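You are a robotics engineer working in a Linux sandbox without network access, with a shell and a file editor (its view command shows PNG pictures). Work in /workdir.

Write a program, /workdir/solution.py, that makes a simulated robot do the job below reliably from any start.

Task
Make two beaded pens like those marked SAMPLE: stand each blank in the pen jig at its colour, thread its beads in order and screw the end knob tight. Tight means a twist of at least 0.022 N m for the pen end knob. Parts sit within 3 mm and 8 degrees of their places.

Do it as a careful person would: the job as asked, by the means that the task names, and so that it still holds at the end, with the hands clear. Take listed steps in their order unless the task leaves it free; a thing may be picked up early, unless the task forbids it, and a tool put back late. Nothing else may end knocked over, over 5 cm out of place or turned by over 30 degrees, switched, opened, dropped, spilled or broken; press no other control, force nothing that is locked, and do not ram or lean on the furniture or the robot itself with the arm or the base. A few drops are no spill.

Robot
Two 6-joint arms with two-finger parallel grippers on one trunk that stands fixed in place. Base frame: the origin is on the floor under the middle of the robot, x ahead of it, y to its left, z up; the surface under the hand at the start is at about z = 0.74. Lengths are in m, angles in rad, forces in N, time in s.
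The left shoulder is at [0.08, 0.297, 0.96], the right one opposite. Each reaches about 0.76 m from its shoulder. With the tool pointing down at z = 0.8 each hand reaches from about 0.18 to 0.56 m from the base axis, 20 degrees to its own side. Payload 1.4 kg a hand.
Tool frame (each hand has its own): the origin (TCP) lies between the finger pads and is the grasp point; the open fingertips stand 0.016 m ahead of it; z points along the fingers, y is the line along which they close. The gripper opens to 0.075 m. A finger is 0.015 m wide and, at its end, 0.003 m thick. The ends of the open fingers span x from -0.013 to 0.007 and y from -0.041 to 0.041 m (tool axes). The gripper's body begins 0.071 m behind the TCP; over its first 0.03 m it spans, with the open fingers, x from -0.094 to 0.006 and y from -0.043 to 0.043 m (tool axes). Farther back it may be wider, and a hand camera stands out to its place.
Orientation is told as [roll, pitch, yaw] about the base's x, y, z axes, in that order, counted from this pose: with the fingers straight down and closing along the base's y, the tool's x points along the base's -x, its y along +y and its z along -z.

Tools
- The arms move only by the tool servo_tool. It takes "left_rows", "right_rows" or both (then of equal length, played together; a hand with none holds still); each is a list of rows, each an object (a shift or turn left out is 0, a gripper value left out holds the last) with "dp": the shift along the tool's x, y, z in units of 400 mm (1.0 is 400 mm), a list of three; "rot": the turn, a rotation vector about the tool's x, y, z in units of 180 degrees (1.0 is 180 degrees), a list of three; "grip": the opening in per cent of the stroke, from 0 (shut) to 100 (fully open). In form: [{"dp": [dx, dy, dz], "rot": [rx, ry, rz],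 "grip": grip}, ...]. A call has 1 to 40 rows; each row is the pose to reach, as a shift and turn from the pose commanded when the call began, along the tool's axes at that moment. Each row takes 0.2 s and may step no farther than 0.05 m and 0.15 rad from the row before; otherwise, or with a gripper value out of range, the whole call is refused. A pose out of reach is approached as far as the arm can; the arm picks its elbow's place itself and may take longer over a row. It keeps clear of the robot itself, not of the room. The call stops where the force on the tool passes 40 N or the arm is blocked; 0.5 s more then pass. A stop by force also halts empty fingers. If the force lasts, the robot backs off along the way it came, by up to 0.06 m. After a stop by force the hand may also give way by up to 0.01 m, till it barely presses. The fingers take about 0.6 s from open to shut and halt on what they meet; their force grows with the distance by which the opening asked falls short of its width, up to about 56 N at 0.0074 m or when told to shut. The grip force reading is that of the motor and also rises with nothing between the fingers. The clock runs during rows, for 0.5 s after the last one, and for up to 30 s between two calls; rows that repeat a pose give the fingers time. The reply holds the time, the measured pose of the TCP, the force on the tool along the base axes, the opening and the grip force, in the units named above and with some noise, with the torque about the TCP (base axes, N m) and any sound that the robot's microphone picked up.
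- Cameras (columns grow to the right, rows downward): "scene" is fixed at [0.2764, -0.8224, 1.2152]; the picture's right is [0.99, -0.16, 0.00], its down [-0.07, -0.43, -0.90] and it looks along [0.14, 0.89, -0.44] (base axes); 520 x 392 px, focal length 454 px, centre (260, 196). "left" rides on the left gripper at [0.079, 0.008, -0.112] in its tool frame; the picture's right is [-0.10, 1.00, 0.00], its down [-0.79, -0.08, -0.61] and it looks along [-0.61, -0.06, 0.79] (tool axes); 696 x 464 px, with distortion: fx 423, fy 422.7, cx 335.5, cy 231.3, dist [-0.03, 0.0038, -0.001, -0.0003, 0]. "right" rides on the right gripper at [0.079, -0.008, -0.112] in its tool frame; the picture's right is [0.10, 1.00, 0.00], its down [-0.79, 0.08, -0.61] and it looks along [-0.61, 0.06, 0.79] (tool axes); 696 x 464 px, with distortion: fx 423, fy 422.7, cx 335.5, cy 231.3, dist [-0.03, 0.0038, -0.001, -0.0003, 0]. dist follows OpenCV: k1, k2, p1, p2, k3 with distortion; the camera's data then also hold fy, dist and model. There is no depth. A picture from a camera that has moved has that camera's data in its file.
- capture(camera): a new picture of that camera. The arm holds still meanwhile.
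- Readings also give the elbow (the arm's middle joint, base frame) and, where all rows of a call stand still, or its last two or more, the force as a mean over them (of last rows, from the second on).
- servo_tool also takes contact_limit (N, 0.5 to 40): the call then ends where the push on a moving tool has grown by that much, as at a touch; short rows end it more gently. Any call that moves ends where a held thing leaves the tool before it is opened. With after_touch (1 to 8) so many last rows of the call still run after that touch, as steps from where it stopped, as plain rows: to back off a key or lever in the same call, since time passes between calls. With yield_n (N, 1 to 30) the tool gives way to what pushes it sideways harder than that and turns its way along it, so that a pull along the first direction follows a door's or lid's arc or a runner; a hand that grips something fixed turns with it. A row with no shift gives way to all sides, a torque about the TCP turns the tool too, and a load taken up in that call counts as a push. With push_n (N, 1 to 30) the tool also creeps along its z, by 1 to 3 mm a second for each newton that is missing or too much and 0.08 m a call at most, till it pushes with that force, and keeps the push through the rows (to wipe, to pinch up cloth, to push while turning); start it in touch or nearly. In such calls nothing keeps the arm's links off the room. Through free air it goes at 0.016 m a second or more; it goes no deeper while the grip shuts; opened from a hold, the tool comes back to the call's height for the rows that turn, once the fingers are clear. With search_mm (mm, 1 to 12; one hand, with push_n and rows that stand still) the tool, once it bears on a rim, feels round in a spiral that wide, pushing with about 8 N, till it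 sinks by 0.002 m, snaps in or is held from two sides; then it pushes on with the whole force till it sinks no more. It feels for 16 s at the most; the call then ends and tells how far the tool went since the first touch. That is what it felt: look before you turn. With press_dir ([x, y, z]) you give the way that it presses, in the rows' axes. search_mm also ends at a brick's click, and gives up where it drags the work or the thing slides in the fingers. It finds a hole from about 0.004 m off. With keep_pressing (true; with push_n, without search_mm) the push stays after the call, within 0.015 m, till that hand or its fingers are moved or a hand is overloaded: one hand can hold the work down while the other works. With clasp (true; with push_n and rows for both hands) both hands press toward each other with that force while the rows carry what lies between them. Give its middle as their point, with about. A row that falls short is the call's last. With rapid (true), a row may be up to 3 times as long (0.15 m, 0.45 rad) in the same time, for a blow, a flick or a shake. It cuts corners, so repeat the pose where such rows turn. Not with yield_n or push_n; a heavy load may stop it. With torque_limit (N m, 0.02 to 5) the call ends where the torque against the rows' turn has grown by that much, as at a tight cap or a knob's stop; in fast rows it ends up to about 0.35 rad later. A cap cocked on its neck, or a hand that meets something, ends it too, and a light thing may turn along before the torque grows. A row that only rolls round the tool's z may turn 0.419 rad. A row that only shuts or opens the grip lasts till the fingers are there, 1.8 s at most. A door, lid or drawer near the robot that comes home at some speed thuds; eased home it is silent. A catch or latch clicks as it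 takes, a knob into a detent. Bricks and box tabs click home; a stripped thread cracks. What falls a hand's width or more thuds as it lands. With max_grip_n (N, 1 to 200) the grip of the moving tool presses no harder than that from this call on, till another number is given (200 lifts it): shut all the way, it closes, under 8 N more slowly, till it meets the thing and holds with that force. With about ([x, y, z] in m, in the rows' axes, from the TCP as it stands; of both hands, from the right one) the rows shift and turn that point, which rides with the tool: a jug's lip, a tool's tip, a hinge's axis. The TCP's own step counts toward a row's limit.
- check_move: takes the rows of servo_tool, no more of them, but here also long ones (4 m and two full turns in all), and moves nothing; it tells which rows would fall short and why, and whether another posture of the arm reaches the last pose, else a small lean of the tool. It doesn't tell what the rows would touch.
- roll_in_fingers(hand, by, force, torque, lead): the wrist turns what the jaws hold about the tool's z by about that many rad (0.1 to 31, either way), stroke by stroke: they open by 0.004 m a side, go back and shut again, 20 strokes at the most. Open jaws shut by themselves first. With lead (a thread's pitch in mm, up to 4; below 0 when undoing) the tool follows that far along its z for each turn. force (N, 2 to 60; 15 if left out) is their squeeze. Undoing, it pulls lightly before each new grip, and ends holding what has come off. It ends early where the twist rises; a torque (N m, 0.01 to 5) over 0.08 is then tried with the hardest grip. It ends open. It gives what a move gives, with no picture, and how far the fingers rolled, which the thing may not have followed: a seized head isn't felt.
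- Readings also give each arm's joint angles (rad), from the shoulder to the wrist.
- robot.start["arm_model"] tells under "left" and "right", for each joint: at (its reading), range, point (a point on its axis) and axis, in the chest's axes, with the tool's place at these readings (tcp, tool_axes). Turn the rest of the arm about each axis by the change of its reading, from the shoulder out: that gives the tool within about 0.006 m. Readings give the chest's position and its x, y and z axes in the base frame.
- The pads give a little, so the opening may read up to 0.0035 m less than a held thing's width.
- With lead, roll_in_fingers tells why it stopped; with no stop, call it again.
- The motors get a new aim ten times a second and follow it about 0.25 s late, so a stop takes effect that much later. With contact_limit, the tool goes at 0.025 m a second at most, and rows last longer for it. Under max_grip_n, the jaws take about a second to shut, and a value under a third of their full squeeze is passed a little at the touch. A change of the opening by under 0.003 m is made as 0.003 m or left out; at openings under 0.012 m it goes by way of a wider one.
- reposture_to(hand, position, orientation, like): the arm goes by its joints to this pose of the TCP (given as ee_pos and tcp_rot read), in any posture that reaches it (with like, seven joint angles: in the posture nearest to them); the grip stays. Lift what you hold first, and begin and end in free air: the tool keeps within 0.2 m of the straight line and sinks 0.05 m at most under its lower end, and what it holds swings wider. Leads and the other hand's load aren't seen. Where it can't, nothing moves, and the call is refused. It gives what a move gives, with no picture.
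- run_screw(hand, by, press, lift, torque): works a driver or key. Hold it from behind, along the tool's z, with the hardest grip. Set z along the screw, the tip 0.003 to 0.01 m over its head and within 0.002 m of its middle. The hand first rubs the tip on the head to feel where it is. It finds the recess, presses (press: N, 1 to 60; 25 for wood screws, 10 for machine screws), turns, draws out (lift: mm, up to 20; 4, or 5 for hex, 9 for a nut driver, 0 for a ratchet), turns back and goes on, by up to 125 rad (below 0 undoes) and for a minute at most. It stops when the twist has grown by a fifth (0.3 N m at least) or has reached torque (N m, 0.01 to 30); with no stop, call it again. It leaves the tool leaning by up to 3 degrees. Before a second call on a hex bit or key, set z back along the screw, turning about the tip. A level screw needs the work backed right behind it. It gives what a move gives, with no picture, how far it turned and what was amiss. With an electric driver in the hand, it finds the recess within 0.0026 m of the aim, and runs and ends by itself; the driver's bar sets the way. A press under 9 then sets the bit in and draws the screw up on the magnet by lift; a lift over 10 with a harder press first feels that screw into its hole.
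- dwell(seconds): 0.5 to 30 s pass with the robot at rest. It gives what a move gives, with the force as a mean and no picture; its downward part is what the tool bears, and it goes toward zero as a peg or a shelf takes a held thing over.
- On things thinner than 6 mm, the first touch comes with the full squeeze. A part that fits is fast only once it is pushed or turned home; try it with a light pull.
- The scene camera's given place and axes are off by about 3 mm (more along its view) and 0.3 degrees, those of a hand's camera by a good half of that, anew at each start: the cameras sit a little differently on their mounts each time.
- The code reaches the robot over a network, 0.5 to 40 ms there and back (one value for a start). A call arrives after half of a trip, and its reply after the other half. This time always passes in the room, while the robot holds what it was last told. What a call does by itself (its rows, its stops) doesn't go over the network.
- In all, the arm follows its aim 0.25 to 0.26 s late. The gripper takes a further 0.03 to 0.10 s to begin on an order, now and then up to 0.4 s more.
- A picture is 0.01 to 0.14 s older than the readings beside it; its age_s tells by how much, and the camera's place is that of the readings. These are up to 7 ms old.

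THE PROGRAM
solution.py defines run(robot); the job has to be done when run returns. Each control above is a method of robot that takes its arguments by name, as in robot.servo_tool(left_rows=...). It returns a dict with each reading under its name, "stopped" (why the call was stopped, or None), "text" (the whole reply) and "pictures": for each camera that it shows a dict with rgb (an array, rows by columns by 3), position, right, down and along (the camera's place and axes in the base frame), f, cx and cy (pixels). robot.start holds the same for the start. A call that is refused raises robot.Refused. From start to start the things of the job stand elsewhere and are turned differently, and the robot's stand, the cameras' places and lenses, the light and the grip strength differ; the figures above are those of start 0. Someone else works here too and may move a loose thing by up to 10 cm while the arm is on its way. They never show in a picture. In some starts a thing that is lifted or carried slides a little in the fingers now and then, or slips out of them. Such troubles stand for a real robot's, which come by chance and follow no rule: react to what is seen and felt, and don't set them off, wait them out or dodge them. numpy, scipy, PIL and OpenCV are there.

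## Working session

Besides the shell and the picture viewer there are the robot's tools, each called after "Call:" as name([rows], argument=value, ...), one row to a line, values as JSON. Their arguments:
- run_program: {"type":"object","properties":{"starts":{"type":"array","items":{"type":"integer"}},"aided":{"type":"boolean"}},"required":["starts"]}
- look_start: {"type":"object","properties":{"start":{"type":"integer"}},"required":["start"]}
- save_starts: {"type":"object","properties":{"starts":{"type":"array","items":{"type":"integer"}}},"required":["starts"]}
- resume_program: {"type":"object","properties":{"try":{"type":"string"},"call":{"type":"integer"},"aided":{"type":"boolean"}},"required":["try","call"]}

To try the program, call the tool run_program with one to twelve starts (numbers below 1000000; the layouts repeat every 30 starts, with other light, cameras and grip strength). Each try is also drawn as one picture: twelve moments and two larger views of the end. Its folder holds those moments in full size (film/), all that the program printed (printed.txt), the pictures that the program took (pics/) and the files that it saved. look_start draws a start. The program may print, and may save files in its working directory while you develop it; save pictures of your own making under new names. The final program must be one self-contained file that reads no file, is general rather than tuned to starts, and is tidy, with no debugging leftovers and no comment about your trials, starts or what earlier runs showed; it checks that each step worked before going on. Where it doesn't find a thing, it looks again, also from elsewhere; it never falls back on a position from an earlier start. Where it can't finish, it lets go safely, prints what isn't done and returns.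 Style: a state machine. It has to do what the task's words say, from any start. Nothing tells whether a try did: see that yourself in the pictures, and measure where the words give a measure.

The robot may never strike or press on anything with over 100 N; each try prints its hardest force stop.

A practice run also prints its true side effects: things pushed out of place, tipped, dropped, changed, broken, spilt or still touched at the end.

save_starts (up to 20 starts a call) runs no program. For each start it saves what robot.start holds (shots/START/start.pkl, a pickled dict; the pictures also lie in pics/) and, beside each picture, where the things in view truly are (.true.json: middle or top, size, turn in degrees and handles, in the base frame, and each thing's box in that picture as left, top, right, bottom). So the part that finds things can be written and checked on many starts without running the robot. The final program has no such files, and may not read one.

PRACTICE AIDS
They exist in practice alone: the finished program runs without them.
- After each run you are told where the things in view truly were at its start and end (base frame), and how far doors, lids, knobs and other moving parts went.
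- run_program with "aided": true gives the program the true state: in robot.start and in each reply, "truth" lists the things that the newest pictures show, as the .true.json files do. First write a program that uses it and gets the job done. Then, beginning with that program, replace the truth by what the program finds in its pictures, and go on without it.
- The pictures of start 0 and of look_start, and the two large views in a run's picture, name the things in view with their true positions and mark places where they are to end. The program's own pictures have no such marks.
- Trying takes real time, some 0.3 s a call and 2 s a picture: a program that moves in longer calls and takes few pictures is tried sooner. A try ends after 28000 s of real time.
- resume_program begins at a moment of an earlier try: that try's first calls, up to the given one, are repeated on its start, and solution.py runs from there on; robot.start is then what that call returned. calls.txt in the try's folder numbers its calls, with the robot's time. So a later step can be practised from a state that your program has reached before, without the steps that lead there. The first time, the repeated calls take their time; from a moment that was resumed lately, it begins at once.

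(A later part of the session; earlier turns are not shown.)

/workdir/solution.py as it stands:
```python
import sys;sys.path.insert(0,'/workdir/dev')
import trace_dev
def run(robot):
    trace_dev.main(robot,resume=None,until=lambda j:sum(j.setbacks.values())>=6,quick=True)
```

```bash
cd /workdir && ls && wc -l src/* && ls runs | tail -8 && cat dev/go.sh dev/build.sh
```

```text
dev
pics
runs
shots
solution.py
src
src_bak_038
src_bak_039
start0
tmp
    34 src/00_head.py
   101 src/10_geom.py
   235 src/20_arm.py
   326 src/30_rig.py
   134 src/40_calib.py
   287 src/50_parts.py
   371 src/60_scene.py
   273 src/70_plan.py
   144 src/75_look.py
   573 src/80_job.py
  2478 total
039_start61
039_start62
039_start63
039_start65
039_start70
039_start76
039_start78
039_start97
#!/bin/bash
# go.sh [checkpoint|-] [until-expression]
cd /workdir; sh dev/build.sh
R=None; [ -n "$1" ] && [ "$1" != "-" ] && R="'$(ls /workdir/runs/$1)'"
cat > solution.py <<EOT
import sys;sys.path.insert(0,'/workdir/dev')
import trace_dev
def run(robot):
    trace_dev.main(robot,resume=$R,until=lambda j:${2:-False},quick=${3:-False})
EOT
python -c "import solution"
#!/bin/bash
cd /workdir; cat src/*.py > dev/pens.py
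```

```bash
cd /workdir && cat src/80_job*
```

```text
# ---------------------------------------------------------------- the job

PATIENCE = 5            # setbacks of one step before its pen is given up
SQUEEZE = 18.0
TWIST = 0.045           # N m at which a stroke on the knob ends; tight is 0.022


class State(enum.Enum):
    SURVEY = 'survey'
    CHOOSE = 'choose'
    INSPECT = 'inspect'
    PICK = 'pick'
    SET_DOWN = 'set_down'
    STAND = 'stand'
    THREAD = 'thread'
    START_KNOB = 'start_knob'
    TIGHTEN = 'tighten'
    RECOVER = 'recover'
    FINISH = 'finish'
    DONE = 'done'


class Job:
    """The state machine. Each state is a method that returns the next state or raises a Setback."""

    def __init__(self, robot):
        self.rig = Rig(robot)
        self.scene = Scene()
        self.planner = Planner(self.rig, self.scene)
        self.state = State.SURVEY
        self.recipes = {}       # what each sample bears, from the collar up
        self.tight = set()
        self.setbacks = collections.Counter()
        self.step = None        # the pen in work, and how many parts it has; -1 before its blank stands
        self.part = None        # the loose part that is to be picked
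        self.hand = None
        self.held = None        # the part in that hand: its pose in tool axes, the end that goes first at -z
        self.facing = None      # the tool's axes for bringing it to the jig
        self.exits = {}         # the shift that takes a hand out of a narrow place
        self.tours = 0
        self.errands = []       # parts that have to be moved away from the jig while it is empty, each with its step
        self.retried = False    # the held part has had its second go at the jig

    def advance(self):
        try:
            self.state = getattr(self, self.state.value)()
        except (Setback, self.rig.robot.Refused) as trouble:
            print(f'{self.state.value}: {trouble}')
            self.setbacks[self.step] += 1
            hopeless = self.setbacks[self.step] > PATIENCE + 2 or self.setbacks[None] >= PATIENCE
            self.state = State.FINISH if hopeless else State.RECOVER

    # ------------------------------------------------------------ states

    def survey(self):
        """Look the table over with both hands; the first time, also calibrate and read the samples."""
        rig, scene = self.rig, self.scene
        views = self.tour()
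        if not self.recipes:
            calibrate(rig.hands, views)
            scene.find_fixtures(views)
        scene.find_loose(views)
        if not self.recipes:
            self.recipes = {name: scene.read_sample(name, self.look_at(origin + 0.075 * UP, (10, 22), (0.2, 0.25, 0.3)) + views)
                            + [KNOB] for name, origin in scene.samples.items()}
        steps = {kind: (name, recipe.index(kind)) for name, recipe in self.recipes.items() for kind in recipe}
        self.errands = [(part, steps[part.kind]) for part in scene.parts
                        if not scene.pens and part.kind in steps and self.setbacks[steps[part.kind]] < 2
                        and self.planner.hemmed_in(part, steps[part.kind][0], self.recipes)]
        return State.CHOOSE

    def choose(self):
        """After the errands both blanks come first, then all beads, then the knobs."""
        self.part = None
        if self.errands:
            self.part, self.step = self.errands.pop()
            return State.INSPECT
        steps = [(name, self.scene.progress(name)) for name in BLANKS if name not in self.tight]
        steps = [step for step in steps if self.setbacks[step] < PATIENCE]
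        if not steps:
            return State.FINISH

        def urgency(step):
            left = len(self.recipes[step[0]]) - step[1]
            return step[1] >= 0, left <= 1, self.setbacks[step], left

        self.step = min(steps, key=urgency)
        return State.TIGHTEN if self.step[1] == len(self.recipes[self.step[0]]) else State.INSPECT

    def inspect(self):
        """Look closely at the likeliest part till one proves to be of the wanted kind."""
        scene, kind = self.scene, self.wanted
        group = next((group for group in LOOKALIKES if kind in group), (kind,))
        guesses = [part for part in scene.parts if part.kind is kind or part.kind in group and not part.checked]
        if not guesses:
            raise Setback(f'no {kind.name} is in view')
        guess = max(guesses, key=lambda part: (part.kind is kind, part is self.part, part.quality))
        focus, views = guess.pose.p + 0.02 * UP * (kind.blank and guess.upright), []
        for count in (2, 4):
            views = self.look_at(focus, (40, 28, 55, 70, 82), (0.17, 0.2, 0.24, 0.3), count, views)
            fits = [scene.locate_blank(guess, views)] if kind.blank else [scene.locate(k, guess.pose.p, views) for k in group]
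            found = sorted(filter(None, fits), key=lambda part: -part.claim - 0.1 * (part.kind is guess.kind))
            if found and found[0].upright and all(rival.claim < found[0].claim - 0.2 for rival in found[1:]):
                break
        scene.parts.remove(guess)
        if not found:
            if guess.quality > 1.0:
                raise Setback(f'the {guess.kind.name} is no longer where it was')
            return State.INSPECT
        self.part = found[0]
        self.part.checked = True
        scene.parts.append(self.part)
        return State.PICK if self.part.kind is kind else State.INSPECT

    def pick(self):
        rig, scene, part = self.rig, self.scene, self.part
        grasp = self.planner.grasp(part, self.name)
        if grasp is None:
            raise Setback(f'the fingers cannot get at the {part.kind.name}')
        hand = self.hand = grasp.hand
        self.park(rig.other(hand))
        hold = Pose(np.zeros(3), part.pose.R).inverse() @ grasp.pose
        standing = part.kind.blank and part.upright
        entry = 0.025 * UP - 0.05 * ahead(grasp.pose.R) if standing else 0.05 * UP
        self.go(hand, (part.pose @ hold).shifted(entry), grasp.gap)
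        views = [rig.look(hand.name)]
        solids, height = scene.tall_solids(part), scene.seat(part)[2]
        self.exits[hand] = entry
        rig.settle(hand, (follow_loose(part, views, solids, height) @ hold).shifted(0.022 * UP), 0.0015, 0.008, 1)
        views.append(rig.look(hand.name))
        part.pose = follow_loose(part, views, solids, height)
        for _ in range(3):
            goal = rig.settle(hand, part.pose @ hold, 0.0008, 0.012, 4)
            views.append(rig.look(hand.name))
            aimed, part.pose = part.pose, follow_loose(part, views, solids, height)
            if norm(part.pose.p - aimed.p) < 0.002:
                break
        surplus = (hand.pose.apply(GRIP) - goal.apply(GRIP))[2]
        if surplus > 0.0012:
            rig.glide(hand, hand.aim.shifted(-surplus * UP), step=0.002)
        rig.grip(hand, 0, max_grip_n=SQUEEZE)
        if abs(hand.gap + 0.8 * MM - grasp.width) > 0.0018:
            rig.grip(hand, grasp.gap)
            raise Setback(f'the fingers did not close on the {part.kind.name} as expected')
        scene.parts.remove(part)
        seat = squared_up(part.kind, hand.pose.inverse() @ part.pose)
        self.take(Part(part.kind, Pose(seat.p, seat.R @ rot_x(math.pi * (grasp.end > 0)))))
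        self.exits[hand] = lift_of(part) * UP
        self.withdraw(hand)
        self.retried = False
        self.check_hold([rig.look(hand.name)])
        return self.onward()

    def set_down(self):
        """Rest the held part on the table, to be grasped anew."""
        rig, hand = self.rig, self.hand
        pose, placed = self.planner.set_down(hand, self.held, self.name)
        self.park(rig.other(hand))
        self.go(hand, pose.shifted(0.04 * UP))
        rig.settle(hand, pose.shifted(0.007 * UP), 0.002, tries=2)
        self.exits[hand] = 0.05 * UP
        rig.glide(hand, hand.aim.shifted(-0.009 * UP), step=0.002)
        self.let_go()
        self.scene.parts.append(placed)
        self.setbacks[self.step] += 0.5
        return State.CHOOSE

    def stand(self):
        """Stand the held blank in the jig."""
        rig, scene, hand, name = self.rig, self.scene, self.hand, self.name
        hole = scene.holes[name]
        depth = JIG_TOP - STANDING - BLANK_FOOT
        posts = self.bring(hole, depth, hole + 0.035 * UP, (25, 38))
        for height in (0.01, 0.007, 0.007):
            rig.settle(hand, self.hover(hole, height), 0.001, tries=4)
            side = self.watch(posts)[1]
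            hole = find_marks([RINGS[name]], scene.holes[name], [side], [self.outline], across(side, hole)).pose.p
            if norm((self.foot - hole)[:2]) < 0.002 and angle_between(hand.pose.R @ self.held.axis, UP) < 2.5 * DEG:
                break
        self.exits[hand] = 0.07 * UP
        rig.glide(hand, hand.aim.shifted((hole[2] - self.foot[2] - depth - 0.003) * UP), step=0.004, contact_limit=8)
        if hole[2] - self.foot[2] < depth - 0.015:
            raise Setback(f'the {name} blank did not go into the jig')
        scene.pens[name] = []
        self.exits[hand] = -BACK_OFF * ahead(self.facing) + 0.01 * UP
        self.let_go()
        return self.check_pen()

    def thread(self):
        """Put the held bead on the rod, take it well down and let it slide the rest of the way."""
        hand, beads = self.hand, self.scene.pens[self.name]
        tip = self.put_on(0.0035, 0.0075, 0.004)
        self.exits[hand] = 0.05 * UP
        self.rig.glide(hand, hand.aim.shifted((tip[2] - self.foot[2] - self.descent) * UP), step=0.004)
        beads.append(self.held.kind)
        self.exits[hand] = -BACK_OFF * ahead(self.facing) + 0.01 * UP
        self.let_go()
        return self.check_pen()

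    def start_knob(self):
        """Set the held knob on the rod and turn it till the thread bites, which a light pull proves."""
        rig, scene, hand, name = self.rig, self.scene, self.hand, self.name
        self.put_on(0.0055, 0.0055, 0.0)
        self.park(rig.other(hand))
        centre = (hand.pose @ self.held.pose).p
        yaws = headings_from(hand, hand.aim, centre, Space(scene.tall_solids(name)), self.planner.resting(hand))
        rig.send({hand: [hand.joints_for(hand.aim.turned(rot_z(yaw), centre), 0) for yaw in yaws]})
        seated, top = hand.aim, scene.pens[name][-1]
        below = hand.pose.local(find_marks([top], centre - (0.012 + top.height / 2) * UP, [rig.look(hand.name)], [self.outline]).pose.p)
        low = hand.pose.p[2]
        for _ in range(8):
            if hand.pose.p[2] < low + 0.006:
                rig.glide(hand, hand.aim.shifted(0.004 * UP), step=0.002)
        view = rig.look(hand.name)
        rise = hand.pose.p[2] - low
        left = find_marks([top], hand.pose.apply(below) - rise / 2 * UP, [view], [self.outline], np.diag([0.3, 0.3, 1.0])).pose.p
        if hand.pose.apply(below)[2] - left[2] > rise / 2:
            self.setbacks[self.step] += 1
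            self.withdraw(hand)
            if self.setbacks[self.step] < PATIENCE:
                return State.START_KNOB
            raise Setback('the knob does not take the thread')
        rig.glide(hand, seated, step=0.002)
        scene.pens[name].append(KNOB)
        self.exits[hand] = 0.035 * UP
        self.let_go()
        return State.CHOOSE

    def tighten(self):
        """One hand holds the barrel while the other turns the knob, stroke by stroke, till the twist ends two strokes."""
        rig, scene, name = self.rig, self.scene, self.name
        hand, pitch, first, last, hold = self.planner.screwing(name)
        self.park(hand)
        self.hold_barrel(rig.other(hand), hold)
        top = scene.pens[name][-2]
        marks = [lowered(top, 0.011 + top.height / 2), KNOB]
        centre = scene.on_axis(name, scene.stack_top(name, -1) + 0.011)
        centres = np.array([centre, centre])        # of the knob, as the hand finds it at the end and at the start of its stroke

        def arc(start, end, rise):
            yaws = np.linspace(start, end, math.ceil(abs(end - start) / YAW_STEP) + 1)
            points = np.transpose([np.interp(yaws, (last, first), column) for column in centres.T])
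            return [hand.reach(holding(point + rise * UP, attitude(yaw, pitch))) for yaw, point in zip(yaws, points)]

        def allowed(end):
            """The end of the stroke, drawn in to where the robot still lets the arms come."""
            paths = [arc(middle, end, rise) for rise in (0, 0.03)]
            count = min(rig.playable(hand, path) for path in paths)
            return end if count == len(paths[0]) else middle + (end - middle) * max(count - 2, 0) / (len(paths[0]) - 1)

        middle = (first + last) / 2
        self.go(hand, holding(centre + 0.03 * UP, attitude(middle, pitch)), 0.028)
        self.exits[hand] = 0.035 * UP
        first, last = allowed(first), allowed(last)
        if first - last < 0.4:
            raise Setback(f'no room to turn the knob of the {name} pen')
        points, sights = [], []
        for start, end in ((middle, last), (last, first)):
            rig.send({hand: arc(start, end, 0.03) + arc(end, end, 0.02)})
            view = rig.look(hand.name)
            fit = find_marks(marks, centre, [view], free=across(view, centre), reach=0.011)
            points.append(fit.pose.p if fit.quality > 0.5 else centre)
            sights.append(points[-1] - view.camera.p)
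        centres[:] = meeting(np.array(points), sights, centre)
        yaw, turned, stops = first, 0.0, 0
        while stops < 2:
            if turned > 24 * math.pi or rig.other(hand).gap < BLANKS[name].radius:
                raise Setback(f'the knob of the {name} pen does not get tight')
            rig.send({hand: arc(yaw, first, 0.005) + arc(first, first, 0.003) + arc(first, first, 0.001)})
            rig.grip(hand, 0, max_grip_n=SQUEEZE)
            if abs(hand.gap + 0.5 * MM - 2 * KNOB.radius) > 0.002:
                if hand.gap < 0.005 and not turned and self.setbacks[self.step]:
                    scene.pens[name].pop()
                rig.grip(hand, 0.028)
                raise Setback(f'the fingers did not close on the knob of the {name} pen')
            stopped = rig.send({hand: arc(first, last, 0.001)[1:]}, torque_limit=TWIST)
            yaw = first + wrap(heading(ahead(hand.aim.R)) - first)
            rig.grip(hand, 0.028)
            turned += max(first - yaw, 0.5)
            stops = stops + 1 if stopped and 'torque' in stopped and first - yaw < 0.7 * (first - last) else 0
        self.withdraw(hand)
        self.park(hand)
        rig.grip(rig.other(hand), 0.04)
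        self.tight.add(name)
        return State.CHOOSE

    def recover(self):
        """Get the hands free, see what the pen in work still bears, and look the table over again."""
        rig = self.rig
        if self.held and self.hand.gap < 0.002:
            self.take(None)
        for hand in rig.hands:
            if not (self.held and hand is self.hand) and hand.gap < 0.022:
                rig.grip(hand, 0.034)
        for hand in rig.hands:
            self.withdraw(hand)
        if self.held:
            spent, self.retried = self.retried, self.setbacks[self.step] > 2 or not self.held.kind.blank
            return State.SET_DOWN if spent else self.onward()
        if self.step and KNOB not in self.scene.pens.get(self.name, [KNOB]):
            self.take_stock()
        return State.SURVEY

    def finish(self):
        """Put down what is still held and take the hands away."""
        for _ in range(3):
            for hand in self.rig.hands:
                with contextlib.suppress(Setback, self.rig.robot.Refused):
                    self.park(hand)
                    if self.held and hand is self.hand:
                        self.set_down()
        return State.DONE

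    def report(self):
        for name in BLANKS:
            if name not in self.scene.pens:
                print(f'Not done: the {name} blank does not stand in the jig.')
            elif name not in self.tight:
                missing = ', '.join(kind.name for kind in self.recipes[name][len(self.scene.pens[name]):])
                print(f'Not done: the {name} pen ' + (f'lacks {missing}.' if missing else 'is not screwed tight.'))
            else:
                print(f'The {name} pen is done.')

    # ------------------------------------------------------------ moving

    @property
    def name(self):
        return self.step[0]

    @property
    def wanted(self):
        name, count = self.step
        return BLANKS[name] if count < 0 else self.recipes[name][count]

    def onward(self):
        """The state that comes next for the held part."""
        kind = self.held.kind
        self.facing = self.planner.facing(self.hand, self.held, self.name)
        if self.facing is None or not (kind.blank or self.name in self.scene.pens):
            return State.SET_DOWN
        return State.STAND if kind.blank else State.START_KNOB if kind is KNOB else State.THREAD

    def withdraw(self, hand):
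        if hand in self.exits:
            shift = self.exits.pop(hand)
            poses = (hand.aim.shifted(share * shift) for share in np.linspace(0, 1, 8)[1:])
            poses = list(itertools.takewhile(lambda pose: hand.joints_for(pose, 0.01) is not None, poses))
            stopped = poses and self.rig.glide(hand, *poses)
            if stopped:
                raise Setback(f'the {hand.name} hand was stopped: {stopped}')

    def travel(self, hand, q, gap=None):
        self.withdraw(hand)
        self.rig.anchor(hand)
        if norm(q - hand.told) > 0.002 and not self.rig.travel(hand, q, self.scene.space(), gap):
            raise Setback(f'no free way for the {hand.name} hand')

    def go(self, hand, pose, gap=None):
        self.travel(hand, hand.reach(pose), gap)

    def park(self, hand):
        self.travel(hand, hand.rest)
        self.rig.anchor(hand)

    def take(self, part):
        """Note what the working hand holds."""
        self.held = part
        if part is None:
            self.hand.load = np.zeros((0, 4))
        elif part.kind.blank:
            self.hand.load = np.array([(*part.pose.apply(z * UP), 0.006) for z in np.arange(BLANK_FOOT + 0.005, BLANK_TIP, 0.009)])
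        else:
            self.hand.load = np.array([(*part.pose.p, norm(part.kind.points).max())])

    def let_go(self):
        self.rig.grip(self.hand, self.hand.gap + 0.015)
        self.take(None)
        self.withdraw(self.hand)

    def hold_barrel(self, hand, hold):
        """Grip the pen's barrel, feeling for the depth at which the fingers reach it but miss the beads."""
        rig, blank = self.rig, BLANKS[self.name]
        origin, forward = self.scene.on_axis(self.name, STANDING), ahead(hold.R)
        entry = 0.01 * UP - BACK_OFF * forward
        self.go(hand, hold.shifted(entry), 0.036)
        seen = find_marks([stub(blank)], origin, [rig.look(hand.name)], free=hold.R * [0, 1, 0]).pose.p
        hold = hold.shifted(seen - origin)
        self.exits[hand] = entry
        rig.glide(hand, hold.shifted(0.008 * UP), step=0.006)
        for _ in range(4):
            rig.settle(hand, hold, 0.001, 0.008, 3)
            rig.grip(hand, 0, max_grip_n=22)
            surplus = hand.gap + MM - 2 * blank.radius
            if abs(surplus) < 0.0012:
                return
            rig.grip(hand, 0.036)
            hold = hold.shifted(-math.copysign(0.003, surplus) * forward)
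        raise Setback(f'the fingers did not close on the {self.name} barrel')

    # ------------------------------------------------------------ looking

    def tour(self):
        """Pictures from both hands along the survey poses, turned a little differently each round."""
        rig = self.rig
        if self.tours:
            for hand in rig.hands:
                self.park(hand)
        turn = (0, 6, -6)[self.tours % 3]
        self.tours += 1

        def stop(hand, index):
            x, y, z, yaw, pitch, roll = SURVEY[(index + 7 * (hand is rig.right)) % len(SURVEY)]
            return hand.solve(Pose(np.array([x, y * hand.side, z]),
                                   attitude(*np.radians([(yaw + turn) * hand.side, pitch, roll * hand.side]))))

        views = []
        rig.move_together({rig.left: stop(rig.left, 0)}, {rig.left: FULL_GAP})
        for index in range(len(SURVEY)):
            if rig.move_together({hand: stop(hand, index) for hand in rig.hands}, dict.fromkeys(rig.hands, FULL_GAP)):
                raise Setback('a hand was stopped while looking round')
            views += [rig.look(hand.name) for hand in rig.hands]
        return views

    def look_at(self, point, slopes, ranges, count=2, views=()):
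        """Pictures of a point from different sides, at these slopes (degrees) and ranges; the first of each is best."""
        rig = self.rig
        views = list(views)

        def merit(sight, reach):
            apart = min([angle_between(sight, point - view.camera.p) for view in views] + [1.2])
            return apart - 4 * reach - 0.8 * abs(math.asin(-sight[2]) - slopes[0] * DEG) if apart > 0.25 else None

        for hand in sorted(rig.hands, key=lambda hand: -hand.side * point[1]):
            self.park(rig.other(hand))
            self.withdraw(hand)
            while len(views) < count:
                posts = rig.viewpoints(hand, point, self.scene.space(), merit, ranges, np.radians(slopes))
                if not any(self.visit(hand, posts)):
                    break
                views.append(rig.look(hand.name))
            if len(views) == count:
                break
        if not views:
            raise Setback('there is no place to look from')
        return views

    def visit(self, hand, posts):
        """Take a hand to one after the other of these viewpoints, skipping those near an earlier one; yields whether it got there."""
        self.rig.anchor(hand)
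        tried = []
        for q in itertools.islice(posts, 300):
            eye = (hand.pose_at(q) @ hand.mount).p
            if len(tried) < 12 and all(norm(eye - old) > (0.07 if reached else 0.02) for old, reached in tried):
                tried.append((eye, self.rig.travel(hand, q, self.scene.space(), FULL_GAP, detours=0)))
                yield tried[-1][1]

    def check_hold(self, views, threaded=False):
        if self.hand.gap < 0.002 or follow_held(self.held, self.hand, views, threaded).quality < 0.6 * self.held.kind.least:
            raise Setback(f'the {self.held.kind.name} is not held as it should be')

    def check_pen(self):
        """See with both hands that the last part is where it belongs."""
        views = [self.rig.look(hand.name) for hand in self.rig.hands]
        if not self.scene.shows_part(self.name, self.step[1], views):
            self.take_stock()
            if self.scene.progress(self.name) <= self.step[1]:
                raise Setback(f'the {self.wanted.name} is not on its place')
        return State.CHOOSE

    def take_stock(self):
        """Look closely at the pen in work and strike out what it does not bear."""
        scene, name = self.scene, self.name
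        views = self.look_at(scene.on_axis(name, scene.stack_top(name) - 0.01), (12, 25), (0.19, 0.23, 0.28), 3)
        while name in scene.pens and scene.shows_part(name, len(scene.pens[name]) - 1, views) is False:
            if scene.pens[name]:
                scene.pens[name].pop()
            else:
                del scene.pens[name]

    # ------------------------------------------------------------ lining up

    @property
    def lead(self):
        """The end of the held part that goes first, in tool axes."""
        kind = self.held.kind
        return self.held.pose.apply((BLANK_FOOT if kind.blank else -kind.height / 2) * UP)

    @property
    def foot(self):
        return self.hand.pose.apply(self.lead)

    @property
    def descent(self):
        """How far the hand takes a part down the rod."""
        return min(0.025, TIP - self.scene.stack_top(self.name) - 0.002)

    @property
    def outline(self):
        return (self.hand.pose @ self.held.pose).apply(self.held.kind.points)

    def hover(self, spot, height):
        """The tool pose at which the held part stands upright this high over a spot."""
        R = swing(self.facing @ self.held.axis, UP) @ self.facing
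        return Pose(spot + height * UP - R @ self.lead, R)

    def bring(self, spot, depth, focus, slopes):
        """Carry the held part over a spot and set the other hand to watch it go down by depth. Returns further posts."""
        rig, hand = self.rig, self.hand
        self.go(hand, self.hover(spot, 0.028))
        self.exits[hand] = 0.03 * UP
        tool = self.hover(spot, 0)
        outline = (tool @ self.held.pose).apply(self.held.kind.points)
        others = [hole for name, hole in self.scene.holes.items() if name != self.name] + list(self.scene.samples.values())

        def merit(sight, reach):
            finger = tool.apply(finger_corners(hand.gap, -np.sign(sight @ tool.R[:, 1]), 0, 2))
            sideways = np.cross(unit(level(sight)), UP)
            return (2.5 * min(share_in_view(outline, finger, sight), 0.6) + 2 * min(abs(sideways @ ahead(tool.R)), 0.75)
                    + 25 * min(0.025, *(abs(sideways @ (pen - spot)) for pen in others)) - 5 * reach)

        work = [tool.shifted(rise * UP - back * ahead(tool.R))
                for rise, back in ((0, 0), (0.028, 0), (-depth, 0), (0.01 - depth, BACK_OFF))]
        posts = rig.viewpoints(rig.other(hand), focus, self.scene.space(), merit, (0.2, 0.24, 0.28, 0.34), np.radians(slopes), work)
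        posts = (reached and rig.allows(hand, list(map(hand.reach, work))) for reached in self.visit(rig.other(hand), posts))
        if not any(posts):
            raise Setback('there is no place to watch from')
        return posts

    def watch(self, posts, threaded=False):
        """The working hand's picture and the watching hand's, which has to show the fingertips; both correct the held part's pose."""
        rig, hand = self.rig, self.hand
        while True:
            own, side = rig.look(hand.name), rig.look(rig.other(hand).name)
            if side.inside(side.project(hand.pose.p), 20) and register(side, hand, self.outline):
                self.check_hold([own, side], threaded)
                return [own, side]
            if not any(posts):
                raise Setback(f'the {hand.name} hand is not seen from the side')

    def put_on(self, height, dip, least):
        """Line the held part up at a height over the rod and lower it to dip under the tip, of which it must sink least. Returns the tip."""
        rig, scene, hand, name = self.rig, self.scene, self.hand, self.name
        tip = scene.on_axis(name, TIP)
        marks = rod_marks(scene.pens[name], TIP - scene.stack_top(name))
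        posts = self.bring(tip, self.descent, tip, (-8, 3, 14, 26))
        for nudge in (0, 0, 1.2, -1.2, 2.4, -2.4):
            aside = nudge * MM * ahead(self.facing)
            rig.settle(hand, self.hover(tip, 0.013), 0.002, 0.008, 2)
            for spare in (2, 1, 0):
                seen, quality = find_tip(marks, level(tip) + TIP * UP, self.watch(posts), self.outline, 0.011, 0.006)
                if quality > 0.85 or not (spare and any(posts)):
                    break
            tip = seen
            for _ in range(3):
                rig.settle(hand, self.hover(tip + aside, height), 0.0005)
                tip = find_tip(marks, tip, self.watch(posts), self.outline, 0.003, 0.002)[0]
                if norm((self.foot - tip - aside)[:2]) < 0.0009:
                    break
            if rig.glide(hand, hand.aim.shifted((tip[2] - self.foot[2] - dip) * UP), step=0.002):
                raise Setback(f'the {hand.name} hand was stopped at the rod')
            rod = find_tip(marks, tip, self.watch(posts, threaded=True), self.outline, 0.005, 0)[0]
            if tip[2] - self.foot[2] > least and norm((self.foot - rod)[:2]) < 0.0022:
                return tip
            rig.glide(hand, self.hover(tip, 0.022), step=0.005)
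        raise Setback(f'the {self.held.kind.name} does not go on the rod')


def run(robot):
    job = Job(robot)
    while job.state is not State.DONE:
        job.advance()
    job.report()
```

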